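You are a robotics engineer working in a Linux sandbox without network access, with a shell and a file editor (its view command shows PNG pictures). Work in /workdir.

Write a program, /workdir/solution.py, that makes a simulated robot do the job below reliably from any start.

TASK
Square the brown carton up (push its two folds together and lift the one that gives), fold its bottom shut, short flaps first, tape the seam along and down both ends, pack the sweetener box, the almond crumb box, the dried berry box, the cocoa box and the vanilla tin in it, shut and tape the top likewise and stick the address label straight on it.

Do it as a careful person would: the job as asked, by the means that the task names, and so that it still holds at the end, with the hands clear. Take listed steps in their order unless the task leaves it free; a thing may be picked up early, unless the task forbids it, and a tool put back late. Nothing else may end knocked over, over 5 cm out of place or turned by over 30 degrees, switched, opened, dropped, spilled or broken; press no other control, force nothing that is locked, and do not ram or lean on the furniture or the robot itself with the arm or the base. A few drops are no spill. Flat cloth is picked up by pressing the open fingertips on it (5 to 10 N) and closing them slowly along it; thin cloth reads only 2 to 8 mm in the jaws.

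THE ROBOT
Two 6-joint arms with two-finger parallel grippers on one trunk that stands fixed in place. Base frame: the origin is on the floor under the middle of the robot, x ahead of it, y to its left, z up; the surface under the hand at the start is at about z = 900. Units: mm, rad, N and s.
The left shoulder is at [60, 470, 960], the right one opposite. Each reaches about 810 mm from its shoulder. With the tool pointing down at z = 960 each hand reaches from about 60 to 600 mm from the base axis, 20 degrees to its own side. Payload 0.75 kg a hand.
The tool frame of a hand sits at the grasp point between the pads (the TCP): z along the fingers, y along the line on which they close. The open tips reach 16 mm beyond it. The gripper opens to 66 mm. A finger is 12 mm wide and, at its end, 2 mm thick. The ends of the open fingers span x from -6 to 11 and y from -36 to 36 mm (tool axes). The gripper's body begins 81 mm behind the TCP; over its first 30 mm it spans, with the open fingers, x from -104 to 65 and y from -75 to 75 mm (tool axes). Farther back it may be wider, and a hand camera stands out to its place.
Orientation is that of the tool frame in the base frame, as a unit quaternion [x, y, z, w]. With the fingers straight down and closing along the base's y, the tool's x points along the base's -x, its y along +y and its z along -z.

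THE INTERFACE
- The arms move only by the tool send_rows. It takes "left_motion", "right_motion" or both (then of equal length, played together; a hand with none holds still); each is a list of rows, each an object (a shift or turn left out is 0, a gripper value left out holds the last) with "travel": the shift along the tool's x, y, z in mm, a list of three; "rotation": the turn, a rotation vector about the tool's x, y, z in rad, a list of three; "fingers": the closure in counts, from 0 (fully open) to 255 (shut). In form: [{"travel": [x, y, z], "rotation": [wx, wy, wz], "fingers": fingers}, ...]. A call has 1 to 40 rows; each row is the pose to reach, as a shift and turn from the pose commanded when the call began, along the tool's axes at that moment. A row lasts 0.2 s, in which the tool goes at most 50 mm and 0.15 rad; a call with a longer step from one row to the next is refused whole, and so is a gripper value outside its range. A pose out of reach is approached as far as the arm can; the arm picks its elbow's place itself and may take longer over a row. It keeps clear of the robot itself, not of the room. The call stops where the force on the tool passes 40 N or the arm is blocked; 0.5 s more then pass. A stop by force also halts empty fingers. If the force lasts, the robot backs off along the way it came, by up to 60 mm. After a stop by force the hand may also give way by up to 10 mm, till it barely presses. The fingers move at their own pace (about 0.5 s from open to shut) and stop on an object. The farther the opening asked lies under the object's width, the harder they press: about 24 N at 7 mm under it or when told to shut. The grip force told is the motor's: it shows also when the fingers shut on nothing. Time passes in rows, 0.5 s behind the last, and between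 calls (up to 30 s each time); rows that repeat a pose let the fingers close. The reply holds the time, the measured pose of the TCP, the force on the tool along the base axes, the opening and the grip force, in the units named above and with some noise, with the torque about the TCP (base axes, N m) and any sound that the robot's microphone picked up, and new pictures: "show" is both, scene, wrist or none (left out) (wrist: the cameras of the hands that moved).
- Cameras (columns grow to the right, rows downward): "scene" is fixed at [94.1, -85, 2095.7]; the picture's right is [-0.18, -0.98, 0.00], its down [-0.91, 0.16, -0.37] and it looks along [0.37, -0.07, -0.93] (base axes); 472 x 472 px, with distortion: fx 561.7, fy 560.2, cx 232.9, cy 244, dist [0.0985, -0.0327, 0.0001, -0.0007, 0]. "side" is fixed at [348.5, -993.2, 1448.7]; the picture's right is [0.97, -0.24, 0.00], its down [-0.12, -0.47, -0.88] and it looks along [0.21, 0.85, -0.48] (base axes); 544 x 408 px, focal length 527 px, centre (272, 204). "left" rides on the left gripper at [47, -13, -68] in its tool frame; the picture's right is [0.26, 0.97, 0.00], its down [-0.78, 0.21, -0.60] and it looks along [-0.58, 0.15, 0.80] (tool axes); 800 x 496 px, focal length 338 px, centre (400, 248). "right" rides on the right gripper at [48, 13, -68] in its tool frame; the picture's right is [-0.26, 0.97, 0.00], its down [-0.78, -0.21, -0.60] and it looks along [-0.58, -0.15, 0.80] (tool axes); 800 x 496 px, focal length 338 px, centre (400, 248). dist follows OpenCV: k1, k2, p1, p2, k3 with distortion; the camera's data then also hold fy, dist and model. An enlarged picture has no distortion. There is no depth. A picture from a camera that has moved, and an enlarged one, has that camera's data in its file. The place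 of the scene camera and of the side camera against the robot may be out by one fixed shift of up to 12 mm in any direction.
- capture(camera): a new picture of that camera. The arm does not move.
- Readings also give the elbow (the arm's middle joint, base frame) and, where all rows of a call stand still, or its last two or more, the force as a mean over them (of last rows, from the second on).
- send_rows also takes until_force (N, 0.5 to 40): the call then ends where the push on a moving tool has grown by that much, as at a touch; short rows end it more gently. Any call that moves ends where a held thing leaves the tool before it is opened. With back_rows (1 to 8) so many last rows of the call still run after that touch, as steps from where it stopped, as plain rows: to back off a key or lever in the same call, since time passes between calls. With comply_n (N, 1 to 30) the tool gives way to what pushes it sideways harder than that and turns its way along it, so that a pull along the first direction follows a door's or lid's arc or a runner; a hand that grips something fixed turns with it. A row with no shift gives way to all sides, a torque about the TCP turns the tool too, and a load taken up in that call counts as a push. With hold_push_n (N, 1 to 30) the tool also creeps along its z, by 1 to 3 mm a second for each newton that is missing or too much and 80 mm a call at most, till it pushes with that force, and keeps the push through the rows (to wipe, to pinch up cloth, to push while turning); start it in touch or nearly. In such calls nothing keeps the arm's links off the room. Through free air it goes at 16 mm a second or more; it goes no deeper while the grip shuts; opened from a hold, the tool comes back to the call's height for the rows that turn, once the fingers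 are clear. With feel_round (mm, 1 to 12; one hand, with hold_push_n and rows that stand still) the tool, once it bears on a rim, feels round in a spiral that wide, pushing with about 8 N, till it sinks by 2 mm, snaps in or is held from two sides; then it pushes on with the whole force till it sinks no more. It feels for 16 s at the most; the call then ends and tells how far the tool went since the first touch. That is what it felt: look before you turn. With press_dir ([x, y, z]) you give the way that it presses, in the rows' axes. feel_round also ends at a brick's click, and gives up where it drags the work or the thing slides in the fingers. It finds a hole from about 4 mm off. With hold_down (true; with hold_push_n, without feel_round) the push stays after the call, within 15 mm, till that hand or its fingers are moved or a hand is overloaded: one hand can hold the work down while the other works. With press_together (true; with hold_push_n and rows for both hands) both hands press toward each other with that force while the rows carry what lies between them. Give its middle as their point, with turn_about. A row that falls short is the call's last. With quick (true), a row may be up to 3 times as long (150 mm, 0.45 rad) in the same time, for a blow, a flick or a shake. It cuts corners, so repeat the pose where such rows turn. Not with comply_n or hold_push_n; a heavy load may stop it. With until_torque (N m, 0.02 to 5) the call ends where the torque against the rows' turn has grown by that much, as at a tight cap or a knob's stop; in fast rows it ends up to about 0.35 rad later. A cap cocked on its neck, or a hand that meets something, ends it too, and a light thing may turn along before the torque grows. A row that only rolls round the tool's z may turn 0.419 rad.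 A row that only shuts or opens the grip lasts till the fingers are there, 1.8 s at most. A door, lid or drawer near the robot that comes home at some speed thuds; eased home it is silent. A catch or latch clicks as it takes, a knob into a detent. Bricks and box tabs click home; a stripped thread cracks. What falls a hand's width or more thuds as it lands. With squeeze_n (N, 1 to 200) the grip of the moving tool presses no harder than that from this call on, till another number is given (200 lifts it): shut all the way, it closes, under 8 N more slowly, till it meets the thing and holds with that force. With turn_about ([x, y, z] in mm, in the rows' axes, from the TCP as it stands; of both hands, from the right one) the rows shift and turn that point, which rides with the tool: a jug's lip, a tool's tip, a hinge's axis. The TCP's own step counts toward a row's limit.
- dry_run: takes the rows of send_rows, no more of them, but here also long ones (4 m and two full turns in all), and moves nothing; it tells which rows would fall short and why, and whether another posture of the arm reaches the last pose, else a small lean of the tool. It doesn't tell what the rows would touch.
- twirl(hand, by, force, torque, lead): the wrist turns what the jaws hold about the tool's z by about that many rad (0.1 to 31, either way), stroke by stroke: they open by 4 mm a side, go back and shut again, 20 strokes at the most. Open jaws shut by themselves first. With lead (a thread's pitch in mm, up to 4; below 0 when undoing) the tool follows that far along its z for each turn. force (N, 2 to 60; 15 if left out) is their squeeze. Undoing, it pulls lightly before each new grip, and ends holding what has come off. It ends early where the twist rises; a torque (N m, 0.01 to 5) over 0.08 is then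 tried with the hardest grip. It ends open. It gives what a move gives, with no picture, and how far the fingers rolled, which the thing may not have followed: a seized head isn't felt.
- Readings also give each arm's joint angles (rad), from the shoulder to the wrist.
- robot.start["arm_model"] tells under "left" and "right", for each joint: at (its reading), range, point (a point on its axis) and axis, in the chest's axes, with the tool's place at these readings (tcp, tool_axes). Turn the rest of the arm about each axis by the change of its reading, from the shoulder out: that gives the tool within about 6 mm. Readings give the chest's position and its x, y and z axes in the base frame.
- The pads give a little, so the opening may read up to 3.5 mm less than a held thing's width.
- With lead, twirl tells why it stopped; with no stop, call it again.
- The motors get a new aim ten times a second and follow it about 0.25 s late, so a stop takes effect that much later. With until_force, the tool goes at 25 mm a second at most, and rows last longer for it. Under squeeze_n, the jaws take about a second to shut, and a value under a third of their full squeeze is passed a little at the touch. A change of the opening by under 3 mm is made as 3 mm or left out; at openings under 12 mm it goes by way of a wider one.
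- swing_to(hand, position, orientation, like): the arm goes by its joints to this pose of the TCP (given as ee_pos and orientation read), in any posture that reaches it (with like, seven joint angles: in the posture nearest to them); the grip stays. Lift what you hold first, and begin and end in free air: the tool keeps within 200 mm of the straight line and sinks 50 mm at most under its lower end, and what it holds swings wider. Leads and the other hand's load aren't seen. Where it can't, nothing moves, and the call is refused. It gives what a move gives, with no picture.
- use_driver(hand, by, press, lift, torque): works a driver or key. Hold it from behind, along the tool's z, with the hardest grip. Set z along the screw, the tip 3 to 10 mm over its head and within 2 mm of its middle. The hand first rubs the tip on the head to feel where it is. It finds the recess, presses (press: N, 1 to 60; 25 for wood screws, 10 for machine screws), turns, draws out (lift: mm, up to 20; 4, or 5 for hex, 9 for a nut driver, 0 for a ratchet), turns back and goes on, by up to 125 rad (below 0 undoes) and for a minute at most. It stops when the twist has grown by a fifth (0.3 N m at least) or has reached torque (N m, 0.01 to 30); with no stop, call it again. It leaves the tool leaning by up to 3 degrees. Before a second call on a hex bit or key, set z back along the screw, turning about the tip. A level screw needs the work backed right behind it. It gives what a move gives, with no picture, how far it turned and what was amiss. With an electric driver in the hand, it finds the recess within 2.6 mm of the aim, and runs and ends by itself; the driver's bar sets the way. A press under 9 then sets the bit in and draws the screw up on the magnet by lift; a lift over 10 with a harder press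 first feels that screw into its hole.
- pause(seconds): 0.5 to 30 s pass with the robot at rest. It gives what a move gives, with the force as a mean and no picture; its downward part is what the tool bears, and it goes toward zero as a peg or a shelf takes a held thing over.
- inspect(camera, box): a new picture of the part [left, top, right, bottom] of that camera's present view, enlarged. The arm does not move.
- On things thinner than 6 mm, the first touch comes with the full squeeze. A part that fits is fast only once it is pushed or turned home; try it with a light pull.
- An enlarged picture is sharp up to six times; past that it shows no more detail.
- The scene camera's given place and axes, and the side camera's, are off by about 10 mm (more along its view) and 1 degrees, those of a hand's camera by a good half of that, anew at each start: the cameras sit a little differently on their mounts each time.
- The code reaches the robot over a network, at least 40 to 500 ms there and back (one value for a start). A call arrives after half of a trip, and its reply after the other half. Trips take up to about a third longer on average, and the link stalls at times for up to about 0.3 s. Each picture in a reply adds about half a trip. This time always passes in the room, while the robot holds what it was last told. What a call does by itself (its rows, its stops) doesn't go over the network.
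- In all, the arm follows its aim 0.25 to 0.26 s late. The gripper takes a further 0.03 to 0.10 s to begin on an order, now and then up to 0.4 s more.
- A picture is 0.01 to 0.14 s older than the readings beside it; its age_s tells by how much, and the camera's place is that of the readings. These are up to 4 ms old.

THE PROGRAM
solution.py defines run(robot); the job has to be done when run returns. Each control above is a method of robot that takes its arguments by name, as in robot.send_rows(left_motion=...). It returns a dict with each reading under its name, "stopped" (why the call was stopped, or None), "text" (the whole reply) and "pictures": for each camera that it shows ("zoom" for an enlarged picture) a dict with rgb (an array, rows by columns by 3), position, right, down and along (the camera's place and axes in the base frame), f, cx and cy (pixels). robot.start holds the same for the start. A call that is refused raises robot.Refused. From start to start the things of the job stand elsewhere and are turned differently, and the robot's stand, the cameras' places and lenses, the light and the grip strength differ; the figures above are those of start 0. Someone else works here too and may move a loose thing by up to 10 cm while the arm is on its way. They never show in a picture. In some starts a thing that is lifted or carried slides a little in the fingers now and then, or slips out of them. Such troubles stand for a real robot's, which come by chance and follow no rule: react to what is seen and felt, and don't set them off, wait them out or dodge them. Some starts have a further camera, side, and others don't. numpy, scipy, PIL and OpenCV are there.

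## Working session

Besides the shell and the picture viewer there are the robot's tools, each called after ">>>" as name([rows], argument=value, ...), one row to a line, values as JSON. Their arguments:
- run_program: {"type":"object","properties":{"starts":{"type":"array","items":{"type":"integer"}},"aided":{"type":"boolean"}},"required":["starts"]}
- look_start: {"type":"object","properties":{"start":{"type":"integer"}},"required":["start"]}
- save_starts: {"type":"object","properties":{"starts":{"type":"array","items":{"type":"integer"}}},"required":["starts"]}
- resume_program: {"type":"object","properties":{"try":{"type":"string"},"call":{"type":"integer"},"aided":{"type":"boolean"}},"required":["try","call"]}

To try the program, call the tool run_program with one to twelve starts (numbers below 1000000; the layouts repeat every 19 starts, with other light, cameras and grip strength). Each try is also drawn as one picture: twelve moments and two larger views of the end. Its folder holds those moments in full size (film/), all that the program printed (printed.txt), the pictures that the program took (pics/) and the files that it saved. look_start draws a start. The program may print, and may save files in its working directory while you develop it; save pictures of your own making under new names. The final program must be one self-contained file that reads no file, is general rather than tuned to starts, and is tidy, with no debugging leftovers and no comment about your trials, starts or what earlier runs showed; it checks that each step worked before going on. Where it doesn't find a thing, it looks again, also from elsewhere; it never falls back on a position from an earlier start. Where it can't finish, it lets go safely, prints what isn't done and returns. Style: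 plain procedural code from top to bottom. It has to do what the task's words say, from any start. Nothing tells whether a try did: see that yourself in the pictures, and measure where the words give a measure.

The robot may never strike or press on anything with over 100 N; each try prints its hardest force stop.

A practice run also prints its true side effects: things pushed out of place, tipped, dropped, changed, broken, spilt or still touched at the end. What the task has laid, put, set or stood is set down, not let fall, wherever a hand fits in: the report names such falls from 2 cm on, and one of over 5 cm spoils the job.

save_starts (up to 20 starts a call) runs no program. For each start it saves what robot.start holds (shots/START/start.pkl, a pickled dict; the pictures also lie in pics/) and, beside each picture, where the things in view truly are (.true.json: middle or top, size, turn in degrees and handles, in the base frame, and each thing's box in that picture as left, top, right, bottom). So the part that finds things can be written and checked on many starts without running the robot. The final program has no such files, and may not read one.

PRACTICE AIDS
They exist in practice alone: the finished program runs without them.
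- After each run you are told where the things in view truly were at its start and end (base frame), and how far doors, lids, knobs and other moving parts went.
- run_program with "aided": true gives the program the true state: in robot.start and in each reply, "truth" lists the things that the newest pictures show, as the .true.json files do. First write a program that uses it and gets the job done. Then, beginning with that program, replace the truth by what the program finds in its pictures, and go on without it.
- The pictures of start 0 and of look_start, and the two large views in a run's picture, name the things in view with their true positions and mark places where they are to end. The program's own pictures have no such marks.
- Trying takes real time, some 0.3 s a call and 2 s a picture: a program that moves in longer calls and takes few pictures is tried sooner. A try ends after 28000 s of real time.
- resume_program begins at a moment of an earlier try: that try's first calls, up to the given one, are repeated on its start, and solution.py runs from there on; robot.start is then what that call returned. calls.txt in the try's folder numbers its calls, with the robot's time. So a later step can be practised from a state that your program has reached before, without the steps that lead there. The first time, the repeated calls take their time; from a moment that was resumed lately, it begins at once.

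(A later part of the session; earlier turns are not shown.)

View /workdir/pics/m0.png

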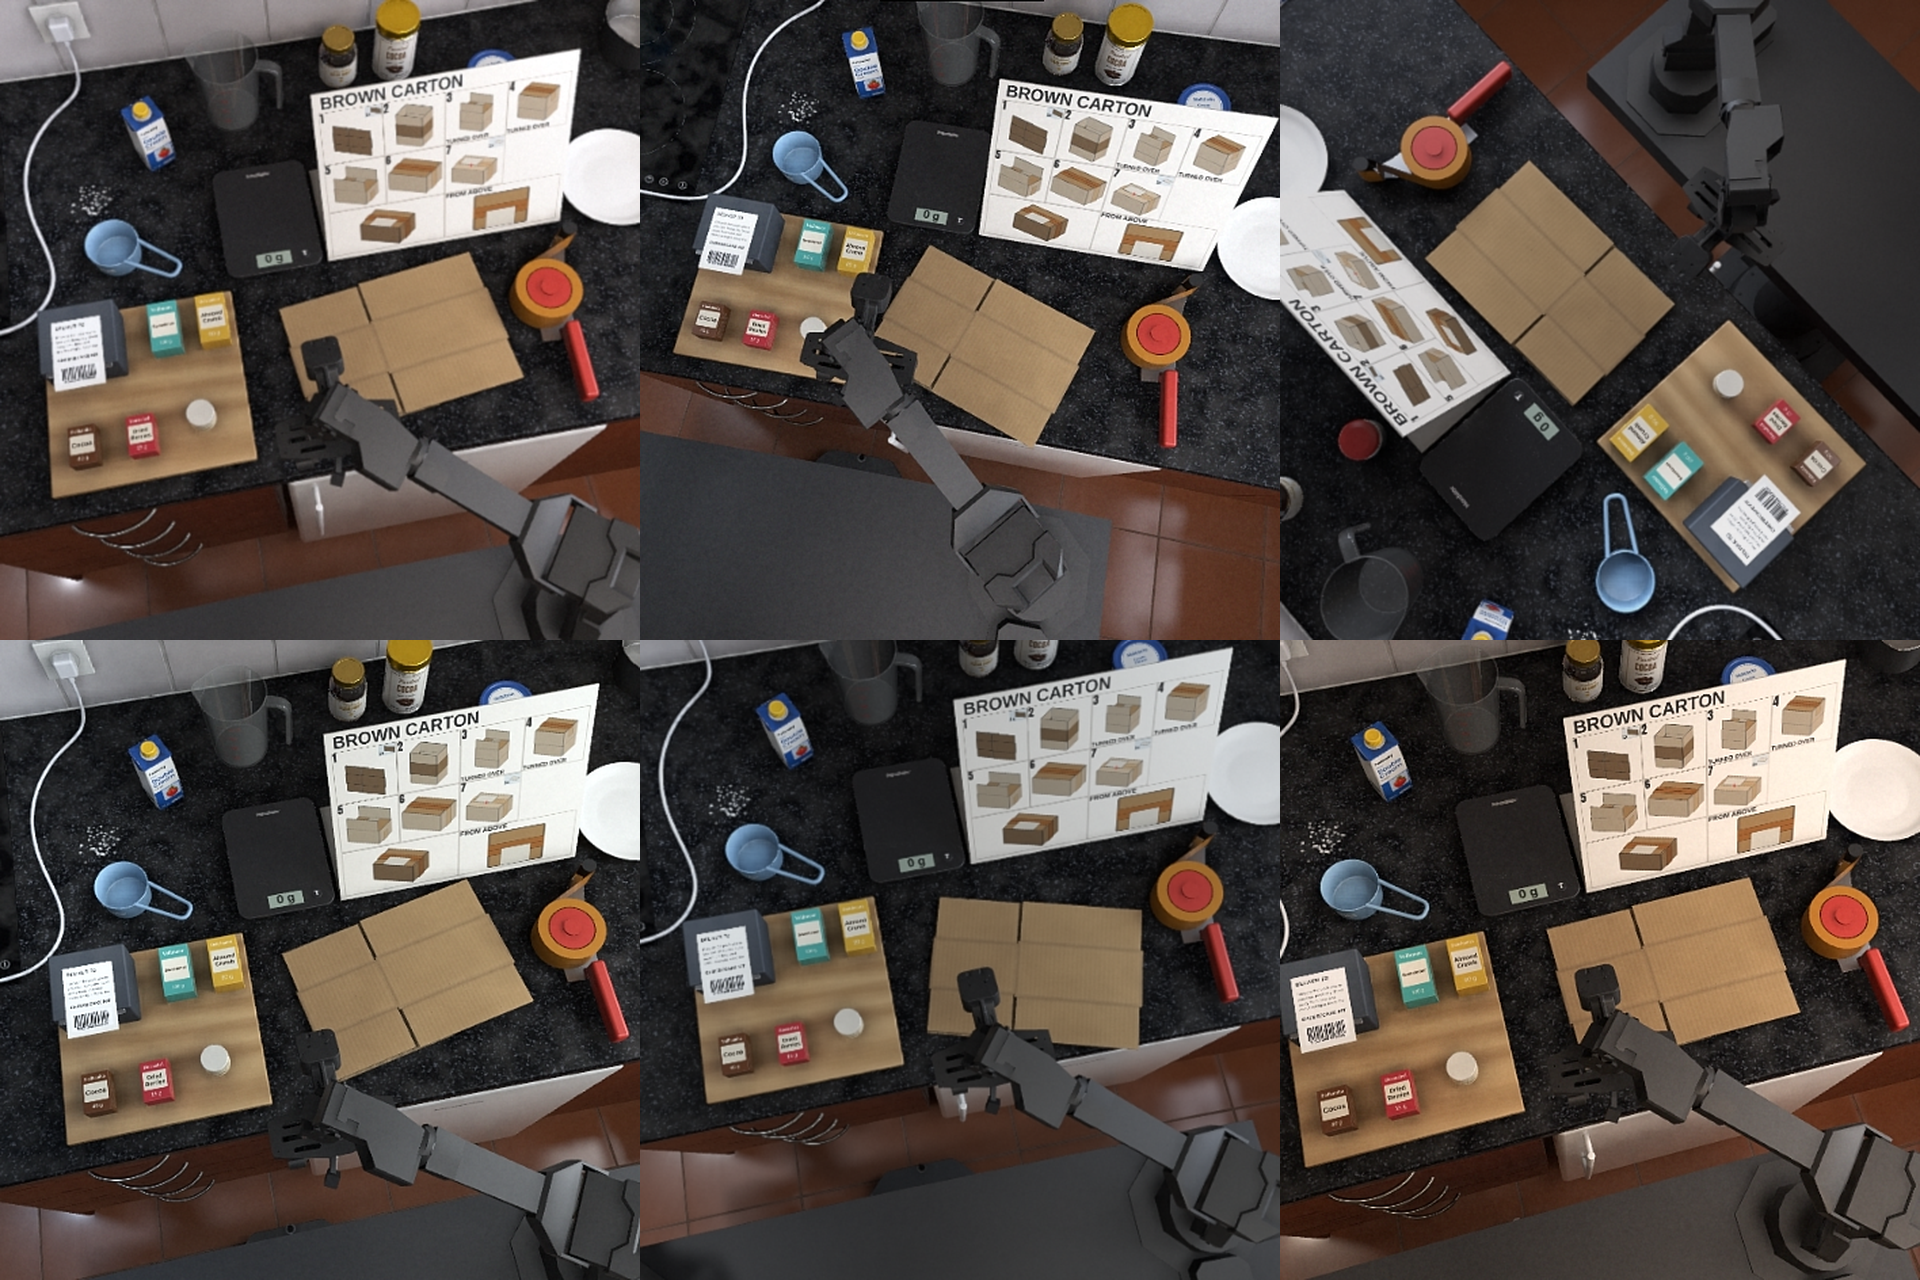

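View /workdir/pics/m6.png

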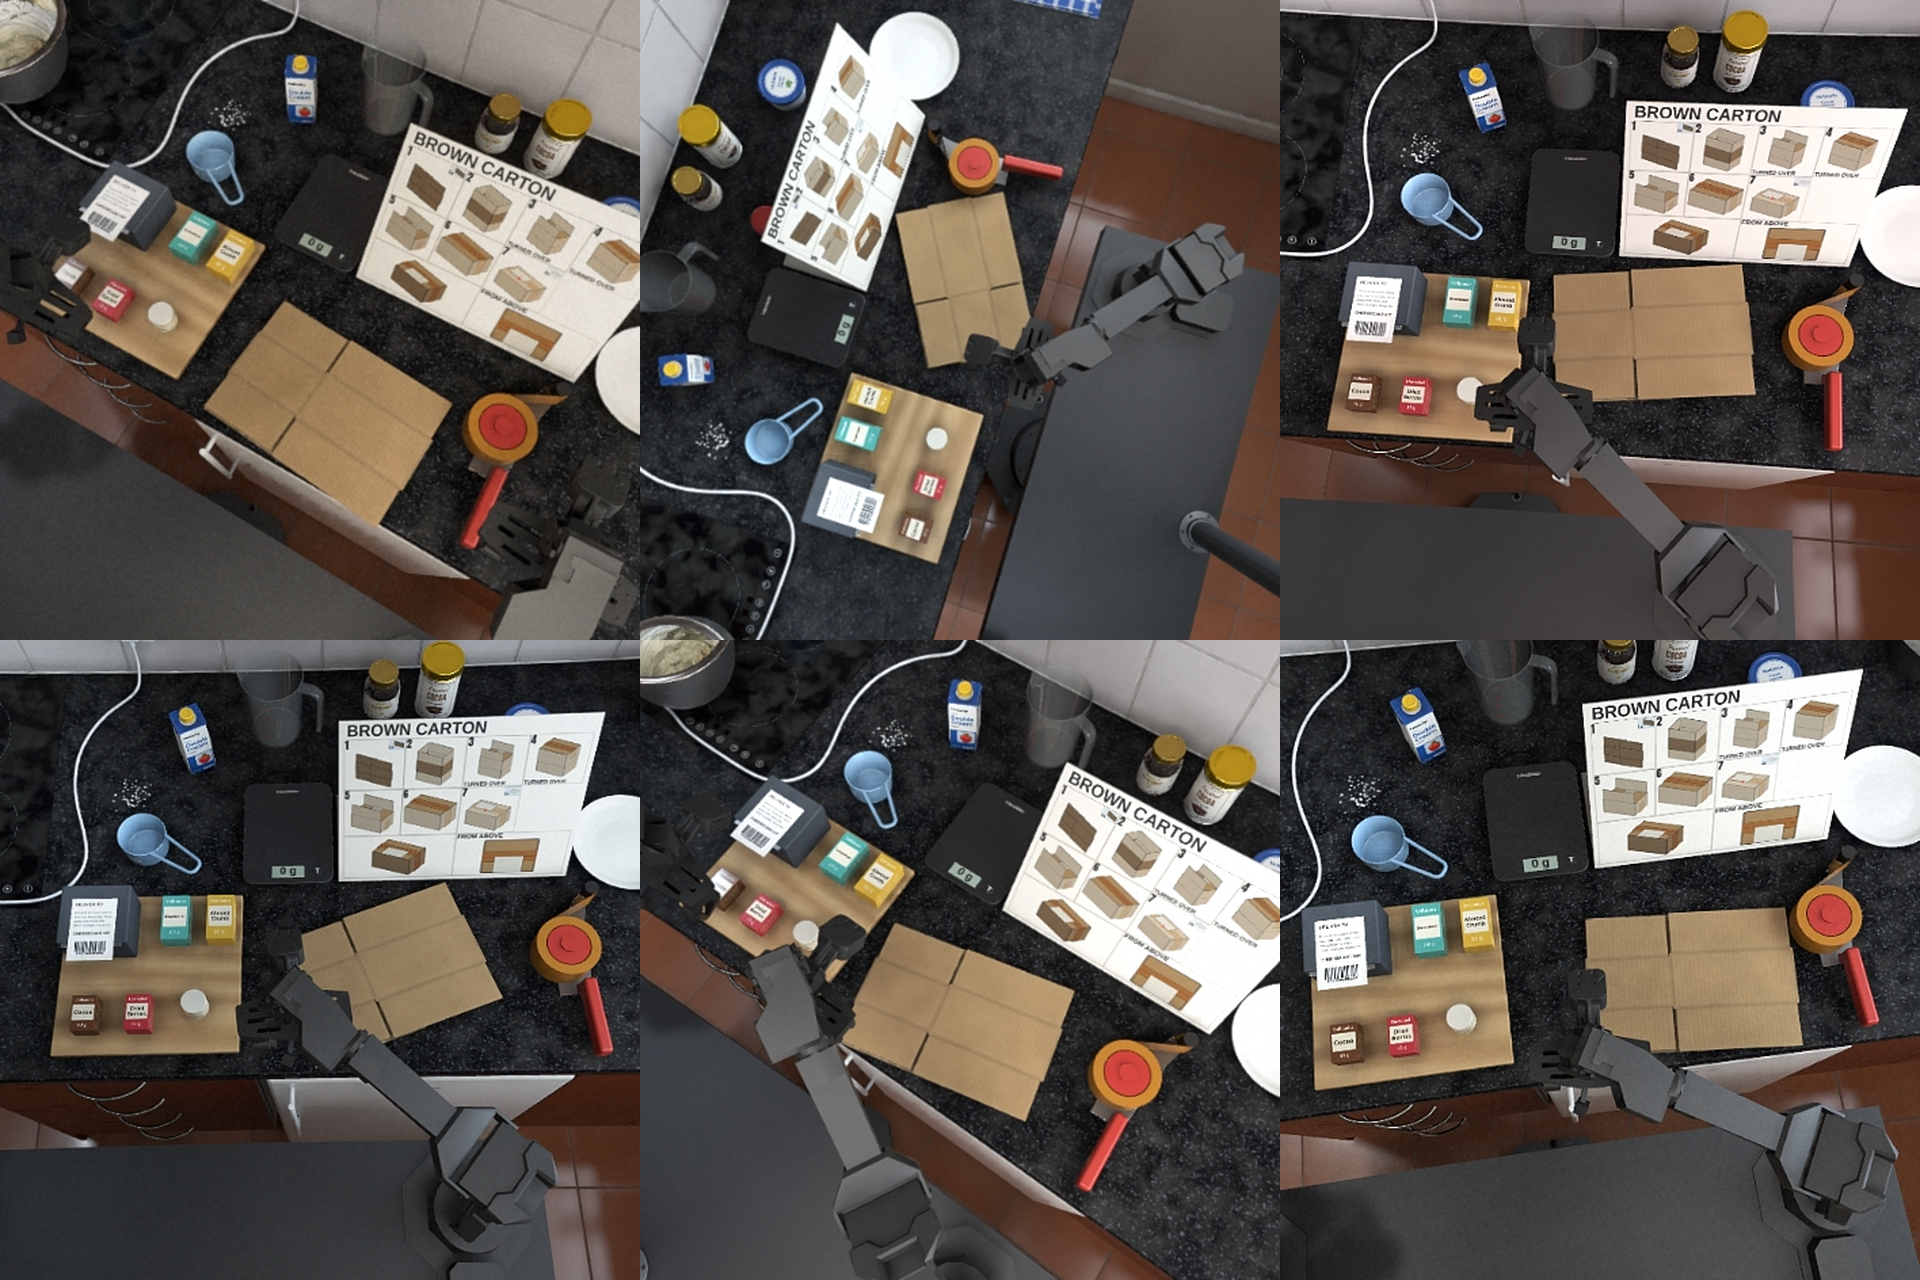

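View /workdir/pics/m12.png

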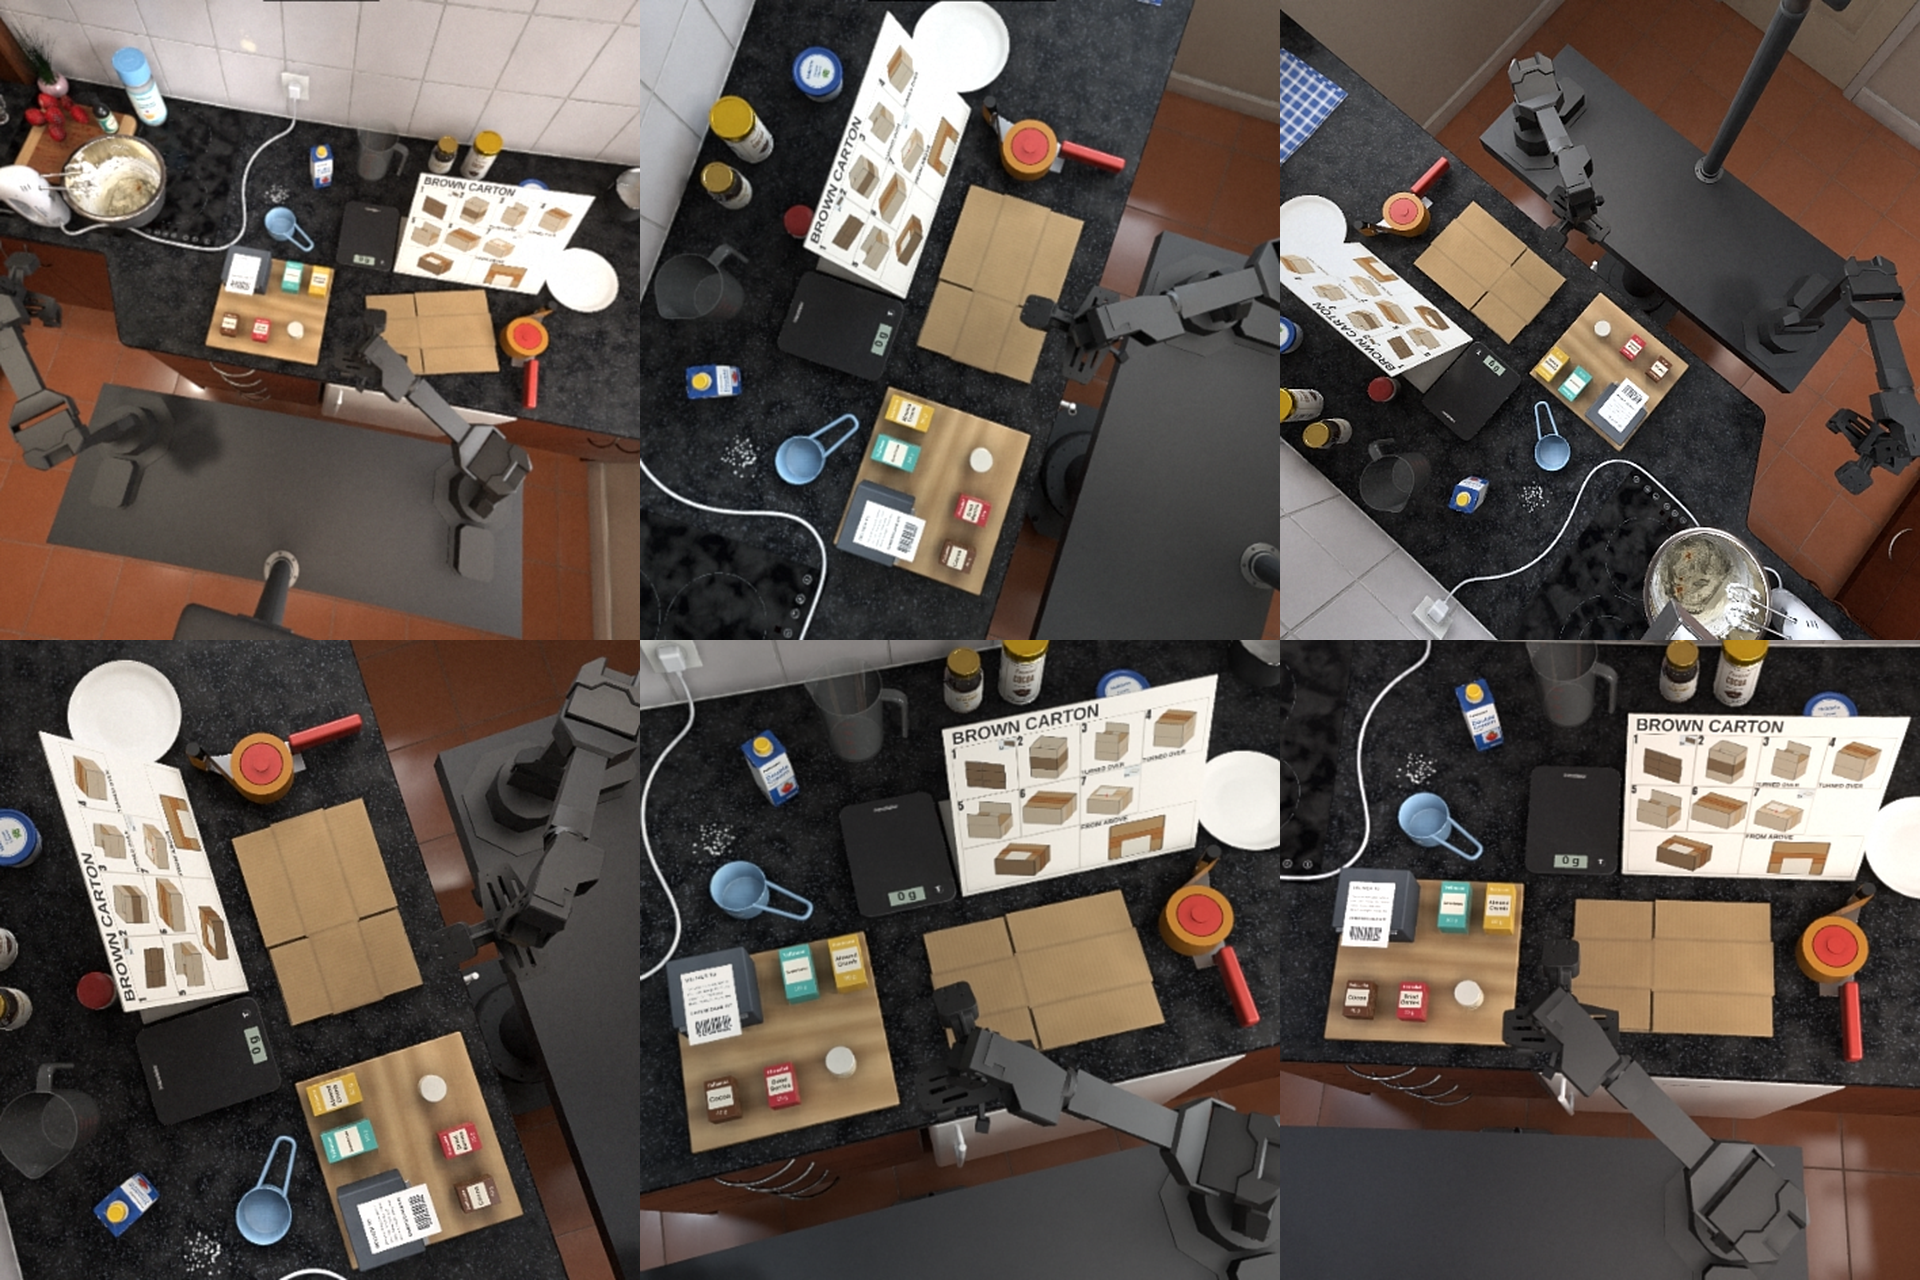

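```bash
cd /workdir; cat > solution.py <<'E'
import numpy as np
from PIL import Image
def run(robot):
    def z(cam,box,name):
        r=robot.inspect(camera=cam,box=box)
        p=r['pictures']['zoom']; print(name,p['rgb'].shape,r['t'],{k:v for k,v in p.items() if k!='rgb'})
        Image.fromarray(p['rgb']).save(name+'.png')
        return r
    r=z('scene',[225,30,435,200],'sheet')
    print(r['text']); print(r.keys())
    for t in r.get('truth',[]): print(t)
    z('scene',[225,50,335,140],'sheet1')
    z('scene',[320,35,430,125],'sheet2')
    z('scene',[235,110,335,195],'sheet3')
    z('scene',[320,100,430,190],'sheet4')
    z('scene',[350,150,470,310],'gun')
    z('side',[170,300,460,408],'gun_side')
    z('side',[200,95,320,185],'label_side')
    z('scene',[20,200,200,370],'board')
E
```

```text
(no output)
```

>>> run_program(starts=[0], aided=true)

```text
start 0: the program crashed; ended at 0 s after 1 calls; force stops 0; side effects: none; picture: runs/002_start0/film.png
truly, at the start (base frame, mm): brown carton middle [514.0, -238.0, 902.0], turned -83.0 degrees; sweetener box middle [610.0, 70.0, 932.0], turned -90.0 degrees; brown carton inside top [473.0, -243.0, 976.0], turned -83.0 degrees; almond crumb box middle [610.0, -10.0, 932.0], turned -90.0 degrees; dried berry box middle [435.0, 125.0, 931.0], turned -90.0 degrees; cocoa box middle [435.0, 215.0, 931.0], turned -90.0 degrees; vanilla tin middle [450.0, 30.0, 934.0], turned -90.0 degrees; address label middle [571.0, 200.0, 989.0], turned -90.0 degrees; brown carton left bottom flap middle [430.0, -216.0, 908.0], turned to 0.0 degrees (shut 90.0, open 0.0); brown carton front bottom flap middle [430.0, -248.0, 902.0], turned to 0.0 degrees (shut 90.0, open 0.0); brown carton left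 wall middle [511.0, -206.0, 908.0], turned to 2.0 degrees (shut 90.0, open 0.0); brown carton back bottom flap middle [447.0, -392.0, 911.0], turned to 0.0 degrees (shut 90.0, open 0.0); brown carton left top flap middle [591.0, -197.0, 908.0], turned to 0.0 degrees (shut 90.0, open 0.0); brown carton right bottom flap middle [455.0, -424.0, 904.0], turned to -0.0 degrees (shut 90.0, open 0.0); brown carton front top flap middle [599.0, -228.0, 902.0], turned to 0.0 degrees (shut 90.0, open 0.0); brown carton back wall middle [531.0, -382.0, 911.0], turned to 178.0 degrees (shut 90.0, open 0.0)
truly, at the end (base frame, mm): brown carton middle [514.0, -238.0, 902.0], turned -83.0 degrees; sweetener box middle [610.0, 70.0, 932.0], turned -90.0 degrees; brown carton inside top [473.0, -243.0, 976.0], turned -83.0 degrees; almond crumb box middle [610.0, -10.0, 932.0], turned -90.0 degrees; dried berry box middle [435.0, 125.0, 931.0], turned -90.0 degrees; cocoa box middle [435.0, 215.0, 931.0], turned -90.0 degrees; vanilla tin middle [450.0, 30.0, 934.0], turned -90.0 degrees; address label middle [571.0, 200.0, 989.0], turned -90.0 degrees; brown carton left bottom flap middle [430.0, -216.0, 908.0], turned to 0.0 degrees (shut 90.0, open 0.0); brown carton front bottom flap middle [430.0, -248.0, 902.0], turned to 0.0 degrees (shut 90.0, open 0.0); brown carton left wall middle [511.0, -206.0, 908.0], turned to 2.0 degrees (shut 90.0, open 0.0); brown carton back bottom flap middle [447.0, -392.0, 911.0], turned to 0.0 degrees (shut 90.0, open 0.0); brown carton left top flap middle [591.0, -197.0, 908.0], turned to 0.0 degrees (shut 90.0, open 0.0); brown carton right bottom flap middle [455.0, -424.0, 904.0], turned to -0.0 degrees (shut 90.0, open 0.0); brown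 carton front top flap middle [599.0, -228.0, 902.0], turned to 0.0 degrees (shut 90.0, open 0.0); brown carton back wall middle [531.0, -382.0, 911.0], turned to 178.0 degrees (shut 90.0, open 0.0)
truly, parts that move: brown carton left bottom flap turns from 90 (shut) to 0 (open) degrees: 0 at the start, 0 to 0 on the way, 0 at the end; brown carton front bottom flap turns from 90 (shut) to 0 (open) degrees: 0 at the start, 0 to 0 on the way, 0 at the end; brown carton left wall turns from 90 (shut) to 0 (open) degrees: 2 at the start, 2 to 2 on the way, 2 at the end; brown carton back bottom flap turns from 90 (shut) to 0 (open) degrees: 0 at the start, 0 to 0 on the way, 0 at the end; brown carton left top flap turns from 90 (shut) to 0 (open) degrees: 0 at the start, 0 to 0 on the way, 0 at the end; brown carton right bottom flap turns from 90 (shut) to 0 (open) degrees: -0 at the start, -0 to -0 on the way, -0 at the end; brown carton front top flap turns from 90 (shut) to 0 (open) degrees: 0 at the start, 0 to 0 on the way, 0 at the end; brown carton back wall turns from 90 (shut) to 0 (open) degrees: 178 at the start, 178 to 178 on the way, 178 at the end
Traceback (most recent call last):
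  File "solution.py", line 9, in run
    r=z('scene',[225,30,435,200],'sheet')
  File "solution.py", line 6, in z
    p=r['pictures']['zoom']; print(name,p['rgb'].shape,r['t'],{k:v for k,v in p.items() if k!='rgb'})
                                                       ~^^^^^
KeyError: 't'
```

```bash
cd /workdir; sed -i "s/,r\['t'\]//" solution.py; ls runs/002_start0 runs/002_start0/*/; cat runs/002_start0/calls.txt
```

```text
runs/002_start0:
calls.txt
film
film.png
pics
printed.txt
solution.py

runs/002_start0/film/:
00_0s.png
01_0s.png
02_0s.png
03_0s.png
04_0s.png
05_0s.png
06_0s.png
07_0s.png
08_0s.png
09_0s.png
10_0s.png
11_0s.png

runs/002_start0/pics/:
000_left.json
000_left.png
000_right.json
000_right.png
000_scene.json
000_scene.png
000_side.json
000_side.png
001_zoom.json
001_zoom.png
1 0.1 s inspect
```

>>> run_program(starts=[0], aided=true)

```text
start 0: the program ran to its end; ended at 3 s after 9 calls; force stops 0; side effects: none; picture: runs/003_start0/film.png
truly, at the start (base frame, mm): brown carton middle [514.0, -238.0, 902.0], turned -83.0 degrees; sweetener box middle [610.0, 70.0, 932.0], turned -90.0 degrees; brown carton inside top [473.0, -243.0, 976.0], turned -83.0 degrees; almond crumb box middle [610.0, -10.0, 932.0], turned -90.0 degrees; dried berry box middle [435.0, 125.0, 931.0], turned -90.0 degrees; cocoa box middle [435.0, 215.0, 931.0], turned -90.0 degrees; vanilla tin middle [450.0, 30.0, 934.0], turned -90.0 degrees; address label middle [571.0, 200.0, 989.0], turned -90.0 degrees; brown carton left bottom flap middle [430.0, -216.0, 908.0], turned to 0.0 degrees (shut 90.0, open 0.0); brown carton front bottom flap middle [430.0, -248.0, 902.0], turned to 0.0 degrees (shut 90.0, open 0.0); brown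 carton left wall middle [511.0, -206.0, 908.0], turned to 2.0 degrees (shut 90.0, open 0.0); brown carton back bottom flap middle [447.0, -392.0, 911.0], turned to 0.0 degrees (shut 90.0, open 0.0); brown carton left top flap middle [591.0, -197.0, 908.0], turned to 0.0 degrees (shut 90.0, open 0.0); brown carton right bottom flap middle [455.0, -424.0, 904.0], turned to -0.0 degrees (shut 90.0, open 0.0); brown carton front top flap middle [599.0, -228.0, 902.0], turned to 0.0 degrees (shut 90.0, open 0.0); brown carton back wall middle [531.0, -382.0, 911.0], turned to 178.0 degrees (shut 90.0, open 0.0)
truly, at the end (base frame, mm): brown carton middle [514.0, -238.0, 902.0], turned -83.0 degrees; sweetener box middle [610.0, 70.0, 932.0], turned -90.0 degrees; brown carton inside top [473.0, -243.0, 976.0], turned -83.0 degrees; almond crumb box middle [610.0, -10.0, 932.0], turned -90.0 degrees; dried berry box middle [435.0, 125.0, 931.0], turned -90.0 degrees; cocoa box middle [435.0, 215.0, 931.0], turned -90.0 degrees; vanilla tin middle [450.0, 30.0, 934.0], turned -90.0 degrees; address label middle [571.0, 200.0, 989.0], turned -90.0 degrees; brown carton left bottom flap middle [430.0, -216.0, 908.0], turned to 0.0 degrees (shut 90.0, open 0.0); brown carton front bottom flap middle [430.0, -248.0, 902.0], turned to 0.0 degrees (shut 90.0, open 0.0); brown carton left wall middle [511.0, -206.0, 908.0], turned to 2.0 degrees (shut 90.0, open 0.0); brown carton back bottom flap middle [447.0, -392.0, 911.0], turned to 0.0 degrees (shut 90.0, open 0.0); brown carton left top flap middle [591.0, -197.0, 908.0], turned to 0.0 degrees (shut 90.0, open 0.0); brown carton right bottom flap middle [455.0, -424.0, 904.0], turned to -0.0 degrees (shut 90.0, open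 0.0); brown carton front top flap middle [599.0, -228.0, 902.0], turned to 0.0 degrees (shut 90.0, open 0.0); brown carton back wall middle [531.0, -382.0, 911.0], turned to 178.0 degrees (shut 90.0, open 0.0)
truly, parts that move: brown carton left bottom flap turns from 90 (shut) to 0 (open) degrees: 0 at the start, 0 to 0 on the way, 0 at the end; brown carton front bottom flap turns from 90 (shut) to 0 (open) degrees: 0 at the start, 0 to 0 on the way, 0 at the end; brown carton left wall turns from 90 (shut) to 0 (open) degrees: 2 at the start, 2 to 2 on the way, 2 at the end; brown carton back bottom flap turns from 90 (shut) to 0 (open) degrees: 0 at the start, 0 to 0 on the way, 0 at the end; brown carton left top flap turns from 90 (shut) to 0 (open) degrees: 0 at the start, 0 to 0 on the way, 0 at the end; brown carton right bottom flap turns from 90 (shut) to 0 (open) degrees: -0 at the start, -0 to -0 on the way, -0 at the end; brown carton front top flap turns from 90 (shut) to 0 (open) degrees: 0 at the start, 0 to 0 on the way, 0 at the end; brown carton back wall turns from 90 (shut) to 0 (open) degrees: 178 at the start, 178 to 178 on the way, 178 at the end
 -0.0, 'shut_open': [90.0, 0.0]}
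{'name': 'brown carton front top flap', 'centre': [599.0, -228.0, 902.0], 'handles': [[627.0, -225.0, 902.0]], 'moves': 'turns', 'axis': [0.12, -0.99, 0.0], 'pivot': [562.0, -233.0, 902.0], 'now': 0.0, 'shut_open': [90.0, 0.0]}
{'name': 'brown carton back wall', 'centre': [531.0, -382.0, 911.0], 'moves': 'turns', 'axis': [-0.99, -0.12, 0.0], 'pivot': [544.0, -487.0, 909.0], 'now': 178.0, 'shut_open': [90.0, 0.0]}
sheet1 (472, 472, 3) {'position': array([  94.1,  -85. , 2095.7]), 'right': array([-0.1757, -0.9844,  0.    ]), 'down': array([-0.9133,  0.163 , -0.3731]), 'along': array([ 0.3673, -0.0655, -0.9278]), 'f': 2423.5, 'cx': 34.0, 'cy': 874.5, 'age_s': 0.063}
sheet2 (472, 472, 3) {'position': array([  94.1,  -85. , 2095.7]), 'right': array([-0.1757, -0.9844,  0.    ]), 'down': array([-0.9133,  0.163 , -0.3731]), 'along': array([ 0.3673, -0.0655, -0.9278]), 'f': 2445.4, 'cx': -374.2, 'cy': 941.6, 'age_s': 0.107}
sheet3 (472, 472, 3) {'position': array([  94.1,  -85. , 2095.7]), 'right': array([-0.1757, -0.9844,  0.    ]), 'down': array([-0.9133,  0.163 , -0.3731]), 'along': array([ 0.3673, -0.0655, -0.9278]), 'f': 2661.3, 'cx': -10.1, 'cy': 668.5, 'age_s': 0.074}
sheet4 (472, 472, 3) {'position': array([  94.1,  -85. , 2095.7]), 'right': array([-0.1757, -0.9844,  0.    ]), 'down': array([-0.9133,  0.163 , -0.3731]), 'along': array([ 0.3673, -0.0655, -0.9278]), 'f': 2445.4, 'cx': -376.3, 'cy': 664.1, 'age_s': 0.118}
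gun (472, 472, 3) {'position': array([  94.1,  -85. , 2095.7]), 'right': array([-0.1757, -0.9844,  0.    ]), 'down': array([-0.9133,  0.163 , -0.3731]), 'along': array([ 0.3673, -0.0655, -0.9278]), 'f': 1662.3, 'cx': -241.7, 'cy': 277.1, 'age_s': 0.089}
gun_side (408, 544, 3) {'position': array([ 348.5, -993.2, 1448.7]), 'right': array([ 0.9711, -0.2385,  0.    ]), 'down': array([-0.1154, -0.4698, -0.8752]), 'along': array([ 0.2087,  0.85  , -0.4837]), 'f': 988.2, 'cx': 191.3, 'cy': 25.3, 'age_s': 0.101}
label_side (408, 544, 3) {'position': array([ 348.5, -993.2, 1448.7]), 'right': array([ 0.9711, -0.2385,  0.    ]), 'down': array([-0.1154, -0.4698, -0.8752]), 'along': array([ 0.2087,  0.85  , -0.4837]), 'f': 2388.2, 'cx': 326.4, 'cy': 494.1, 'age_s': 0.078}
board (472, 472, 3) {'position': array([  94.1,  -85. , 2095.7]), 'right': array([-0.1757, -0.9844,  0.    ]), 'down': array([-0.9133,  0.163 , -0.3731]), 'along': array([ 0.3673, -0.0655, -0.9278]), 'f': 1496.4, 'cx': 559.1, 'cy': 127.1, 'age_s': 0.117}
```

```bash
cd /workdir; ls runs/003_start0; head -c 1500 runs/003_start0/printed.txt; cat > mont.py <<'E'
import sys
from PIL import Image
# usage: mont.py out cols width files...
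out,cols,w=sys.argv[1],int(sys.argv[2]),int(sys.argv[3])
ims=[Image.open(f).convert('RGB') for f in sys.argv[4:]]
ims=[i.resize((w,int(w*i.size[1]/i.size[0])),Image.LANCZOS) for i in ims]
rows=[ims[k:k+cols] for k in range(0,len(ims),cols)]
H=sum(max(i.size[1] for i in r) for r in rows)
W=Image.new('RGB',(cols*w,H)); y=0
for r in rows:
    for j,i in enumerate(r): W.paste(i,(j*w,y))
    y+=max(i.size[1] for i in r)
W.save(out)
E
cd runs/003_start0; python3 ../../mont.py ../../pics/a.png 2 640 sheet1.png sheet2.png sheet3.png sheet4.png;  python3 ../../mont.py ../../pics/b.png 2 640 gun.png board.png gun_side.png label_side.png
```

```text
board.png
calls.txt
film
film.png
gun.png
gun_side.png
label_side.png
pics
printed.txt
sheet.png
sheet1.png
sheet2.png
sheet3.png
sheet4.png
solution.py
sheet (472, 472, 3) {'position': array([  94.1,  -85. , 2095.7]), 'right': array([-0.1757, -0.9844,  0.    ]), 'down': array([-0.9133,  0.163 , -0.3731]), 'along': array([ 0.3673, -0.0655, -0.9278]), 'f': 1276.9, 'cx': 17.8, 'cy': 526.1, 'age_s': 0.085}
2.27 times; it has an f, cx and cy of its own
dict_keys(['stopped', 'text', '2.27 times; it has an f, cx and cy of its own', 'truth', 'pictures'])
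{'name': 'brown carton', 'centre': [514.0, -238.0, 902.0], 'size': [210.0, 96.0, 4.0], 'yaw': -83.0, 'tilt': 0, 'foot_top_z': [900.0, 903.0]}
{'name': 'sweetener box', 'centre': [610.0, 70.0, 932.0], 'size': [48.0, 85.0, 36.0], 'yaw': -90.0, 'tilt': 0, 'foot_top_z': [914.0, 950.0]}
{'name': 'brown carton inside', 'top': [473.0, -243.0, 976.0], 'size': [198.0, 133.0], 'yaw': -83.0}
{'name': 'almond crumb box', 'centre': [610.0, -10.0, 932.0], 'size': [48.0, 85.0, 36.0], 'yaw': -90.0, 'tilt': 0, 'foot_top_z': [914.0, 950.0]}
{'name': 'dried berry box', 'centre': [435.0, 125.0, 931.0], 'size': [42.0, 62.0, 34.0], 'yaw': -90.0, 'tilt': 0, 'foot_top_z': [914.0, 948.0]}
{'name': 'cocoa box', 'centre': [435.0, 215.0, 931.0], 'size': [42.0, 62.0, 34.0], 'yaw': -90.0, 'tilt': 0, 'foot_top_z': [914.0, 948.0]}
{'name': 'vanilla tin', 'centre': [450.0, 30.0, 934.0], 'size': [43.0, 43.0, 40.0], 'yaw': -90.0, 'tilt': 0, 'foot_top_z': [914.0, 954.0]}
{'name': 'address label', 'centre': [571.0, 200.0, 989.0], 'size': [76.0, 114.0, 0.0], 'yaw': -90.0, 'tilt': 0, 'foot_top_z': [988.0, 990.0]}
{'name'
```

View /workdir/pics/a.png

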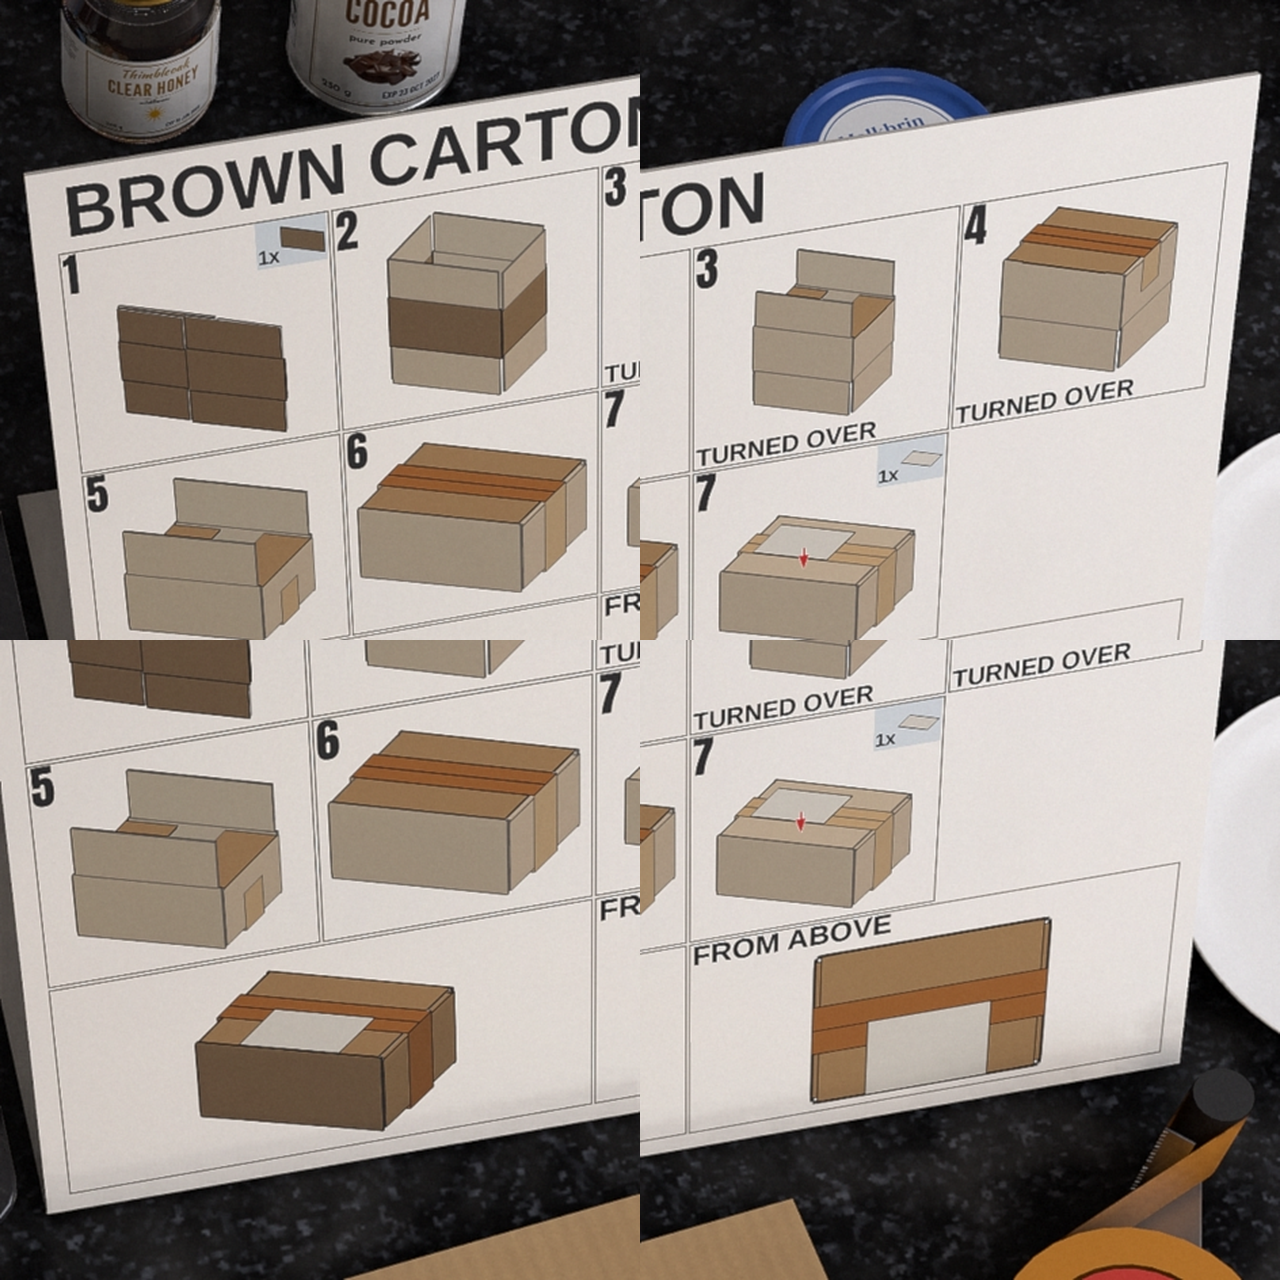

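View /workdir/pics/b.png

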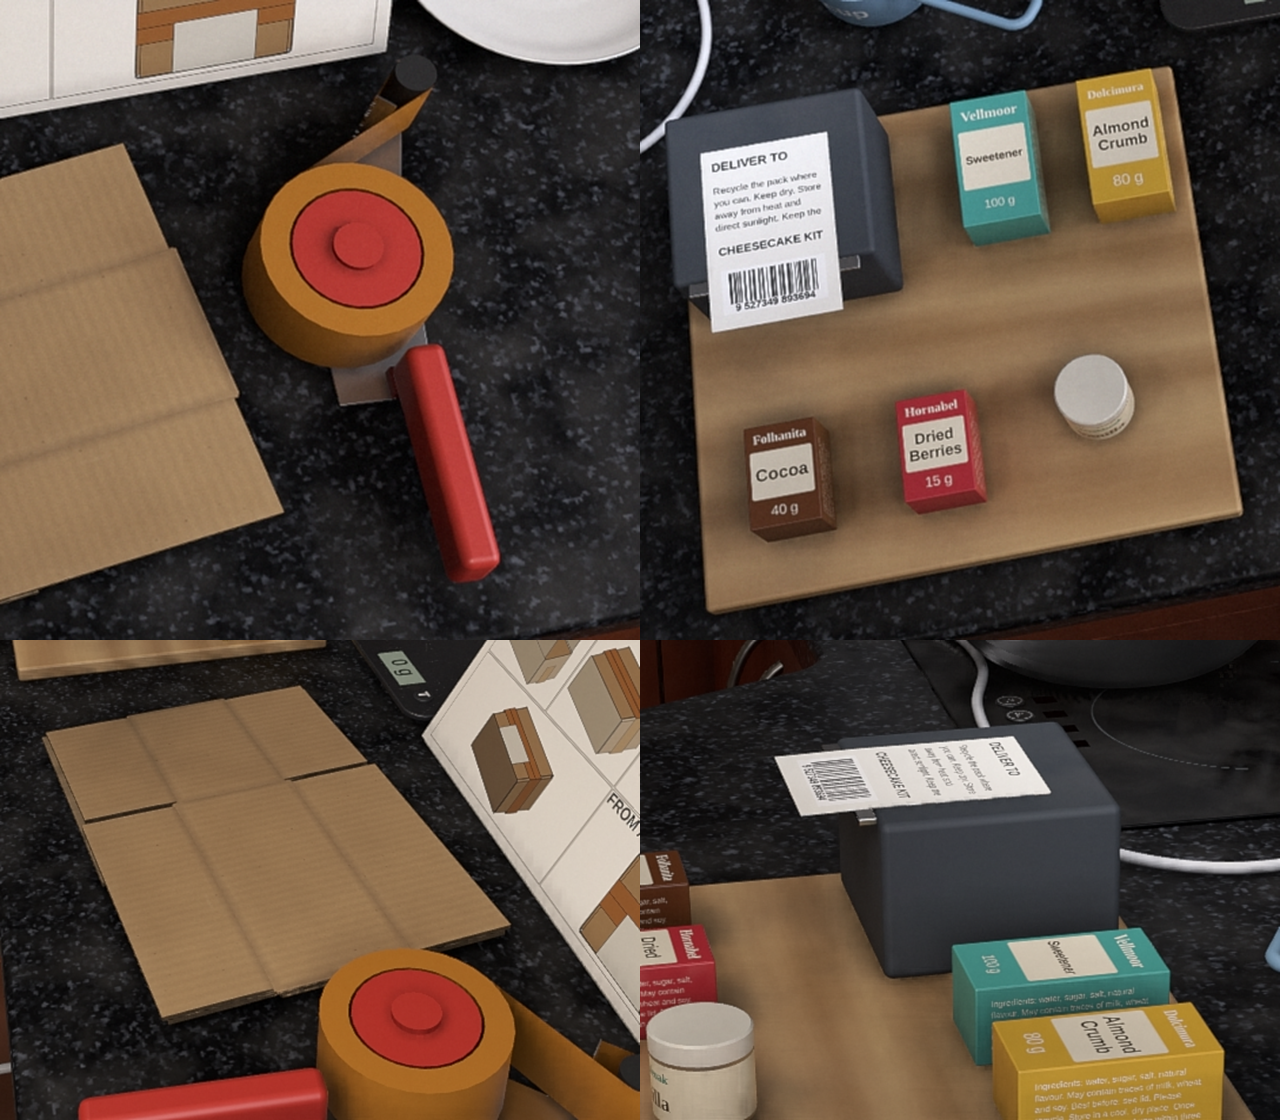

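```bash
mkdir -p /workdir/dev && cd /workdir/dev && cat > lib0.py <<'E'
import numpy as np, cv2, time, pickle
from PIL import Image
from scipy.spatial.transform import Rotation as Rot
np.set_printoptions(precision=1, suppress=True, linewidth=200)
A=lambda *a: np.array(a if len(a)>1 else a[0],float)
def unit(v): v=A(v); return v/np.linalg.norm(v)
def rv(v): return Rot.from_rotvec(v).as_matrix()
def logr(R): return Rot.from_matrix(R).as_rotvec()
def Rz(d): return rv([0,0,np.radians(d)])
def frame(z,y=None,x=None):
    z=unit(z)
    if y is not None:
        y=A(y); y=unit(y-z*(y@z)); x=np.cross(y,z)
    else:
        x=A(x); x=unit(x-z*(x@z)); y=np.cross(z,x)
    return np.column_stack([x,y,z])
DOWN=frame([0,0,-1],[0,1,0])
def tilt(az,el,roll=0):
    "fingers point toward azimuth az, el degrees below level; roll about tool z"
    a,e=np.radians([az,el])
    z=[np.cos(a)*np.cos(e),np.sin(a)*np.cos(e),-np.sin(e)]
    return frame(z,[-np.sin(a),np.cos(a),0])@Rz(roll)
SH={'left':A(60,470,960),'right':A(60,-470,960)}
S={}
def init(robot):
    S['robot']=robot; S['r']=robot.start; S['cmd']={}; S['n']=0
    for h in SH: S['cmd'][h]=meas(h)
def meas(h,r=None):
    r=r or S['r']
    return A(r[h+'_ee_pos']),Rot.from_quat(r[h+'_orientation']).as_matrix()
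def take(r):
    S['n']+=1
    S['r']={**S['r'],**r}
    if r.get('stopped'): print('  STOP',S['n'],r['stopped'])
    return r
def interp(p0,R0,p1,R1,n):
    w=logr(R0.T@R1)
    return [(p0+(p1-p0)*k/n,R0@rv(w*k/n)) for k in range(1,n+1)]
def nsteps(p0,R0,p1,R1,v,w):
    return max(1,int(np.ceil(max(np.linalg.norm(p1-p0)/v,np.linalg.norm(logr(R0.T@R1))/w)-1e-9)))
def play(paths,fingers={},**kw):
    n=max(len(p) for p in paths.values())
    r=None
    for k in range(0,n,40):
        args={}
        for h,path in paths.items():
            path=(list(path)+[path[-1]]*n)[:n][k:k+40]
            p0,R0=S['cmd'][h]
            rows=[{'travel':[float(x) for x in R0.T@(p-p0)],'rotation':[float(x) for x in logr(R0.T@R)]} for p,R in path]
            if h in fingers:
                for row in rows: row['fingers']=int(fingers[h])
            args[h+'_motion']=rows
            S['cmd'][h]=path[-1]
        r=take(S['robot'].send_rows(**args,**kw))
        if r.get('stopped'): break
    return r
def move(v=30,w=0.12,fingers={},kw={},hold=0,**goals):
    "goals: hand=[(p,R),...] or (p,R); played together"
    goals={h:(g if isinstance(g,list) else [g]) for h,g in goals.items()}
    m=max(len(g) for g in goals.values())
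    paths={h:[] for h in goals}; cur={h:S['cmd'][h] for h in goals}
    for i in range(m):
        nx={}
        for h,g in goals.items():
            p,R=g[min(i,len(g)-1)]
            nx[h]=(cur[h][0] if p is None else A(p),cur[h][1] if R is None else R)
        n=max(nsteps(*cur[h],*nx[h],v,w) for h in goals)
        for h in goals: paths[h]+=interp(*cur[h],*nx[h],n)
        cur=nx
    for h in goals: paths[h]+=[paths[h][-1]]*hold
    return play(paths,fingers,**kw)
def grip(h,f,**kw):
    return play({h:[S['cmd'][h]]},{h:f},**kw)
def err(h):
    p,R=meas(h); pc,Rc=S['cmd'][h]
    return p-pc,np.degrees(logr(R@Rc.T))
def rep(h,tag=''):
    r=S['r']; e=err(h)
    print(S['n'],tag,h,'t',r['t'],'p',meas(h)[0],'err',e[0],e[1],'F',A(r[h+'_wrist_force']),'w',r[h+'_grip_width'],r[h+'_finger_force'])
def shot(cam,name=None):
    r=take(S['robot'].capture(camera=cam)); p=r['pictures'][cam]
    if name: Image.fromarray(p['rgb']).save(name+'.png')
    return p
def proj(c,P):
    d=np.atleast_2d(P)-c['position']; z=d@c['along']; x=d@c['right']/z; y=d@c['down']/z
    if 'dist' in c:
        k=c['dist']; r2=x*x+y*y; g=1+k[0]*r2+k[1]*r2*r2+k[4]*r2**3
        x,y=x*g+2*k[2]*x*y+k[3]*(r2+2*x*x),y*g+k[2]*(r2+2*y*y)+2*k[3]*x*y
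    return np.column_stack([c['cx']+c['f']*x,c['cy']+c.get('fy',c['f'])*y])
def zoom(cam,P,rad,name=None):
    c=S['cams'][cam]; u=proj(c,A(P))[0]; h,w=c['rgb'].shape[:2]
    s=rad*c['f']/np.linalg.norm(A(P)-c['position']); sx=s*w/h
    u=np.clip(u,[sx,s],[w-sx,h-s])
    r=take(S['robot'].inspect(camera=cam,box=[int(max(0,u[0]-sx)),int(max(0,u[1]-s)),int(min(w,u[0]+sx)),int(min(h,u[1]+s))]))
    p=r['pictures']['zoom']
    if name: Image.fromarray(p['rgb']).save(name+'.png')
    return p
def T(name):
    for t in S['r'].get('truth',[]):
        if t['name']==name: return t
E
cat > e1.py <<'E'
def run(robot):
    init(robot); S['cams']=robot.start['pictures']
    g=A(517,-573,929)
    r=robot.dry_run(right_motion=[{'travel':[0,0,10]},{'travel':[-900,0,10]}]); print(r['text'])
    t0=time.time()
    r=move(right=(A(450,-573,1100),DOWN)); rep('right'); print(r['text'])
    print([t['name'] for t in r.get('truth',[])])
    r=take(robot.pause(seconds=1)); rep('right')
    shot('right','g0'); print([t for t in S['r']['truth'] if 'gun' in t['name']])
    move(right=(A(600,-600,1040),DOWN)); rep('right'); shot('right','g1')
    move(right=(A(560,-460,1010),tilt(-20,90)@rv([0,0,0]))); rep('right'); shot('right','g2')
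    move(right=(A(500,-660,1010),tilt(-30,90)@rv([0,0,0]))); rep('right'); shot('right','g3')
    print(time.time()-t0)
E
cat > mk.sh <<'E'
#!/bin/bash
cd /workdir/dev; cat "$@" > ../solution.py
E
chmod +x mk.sh; ./mk.sh lib0.py e1.py
```

```text
(no output)
```

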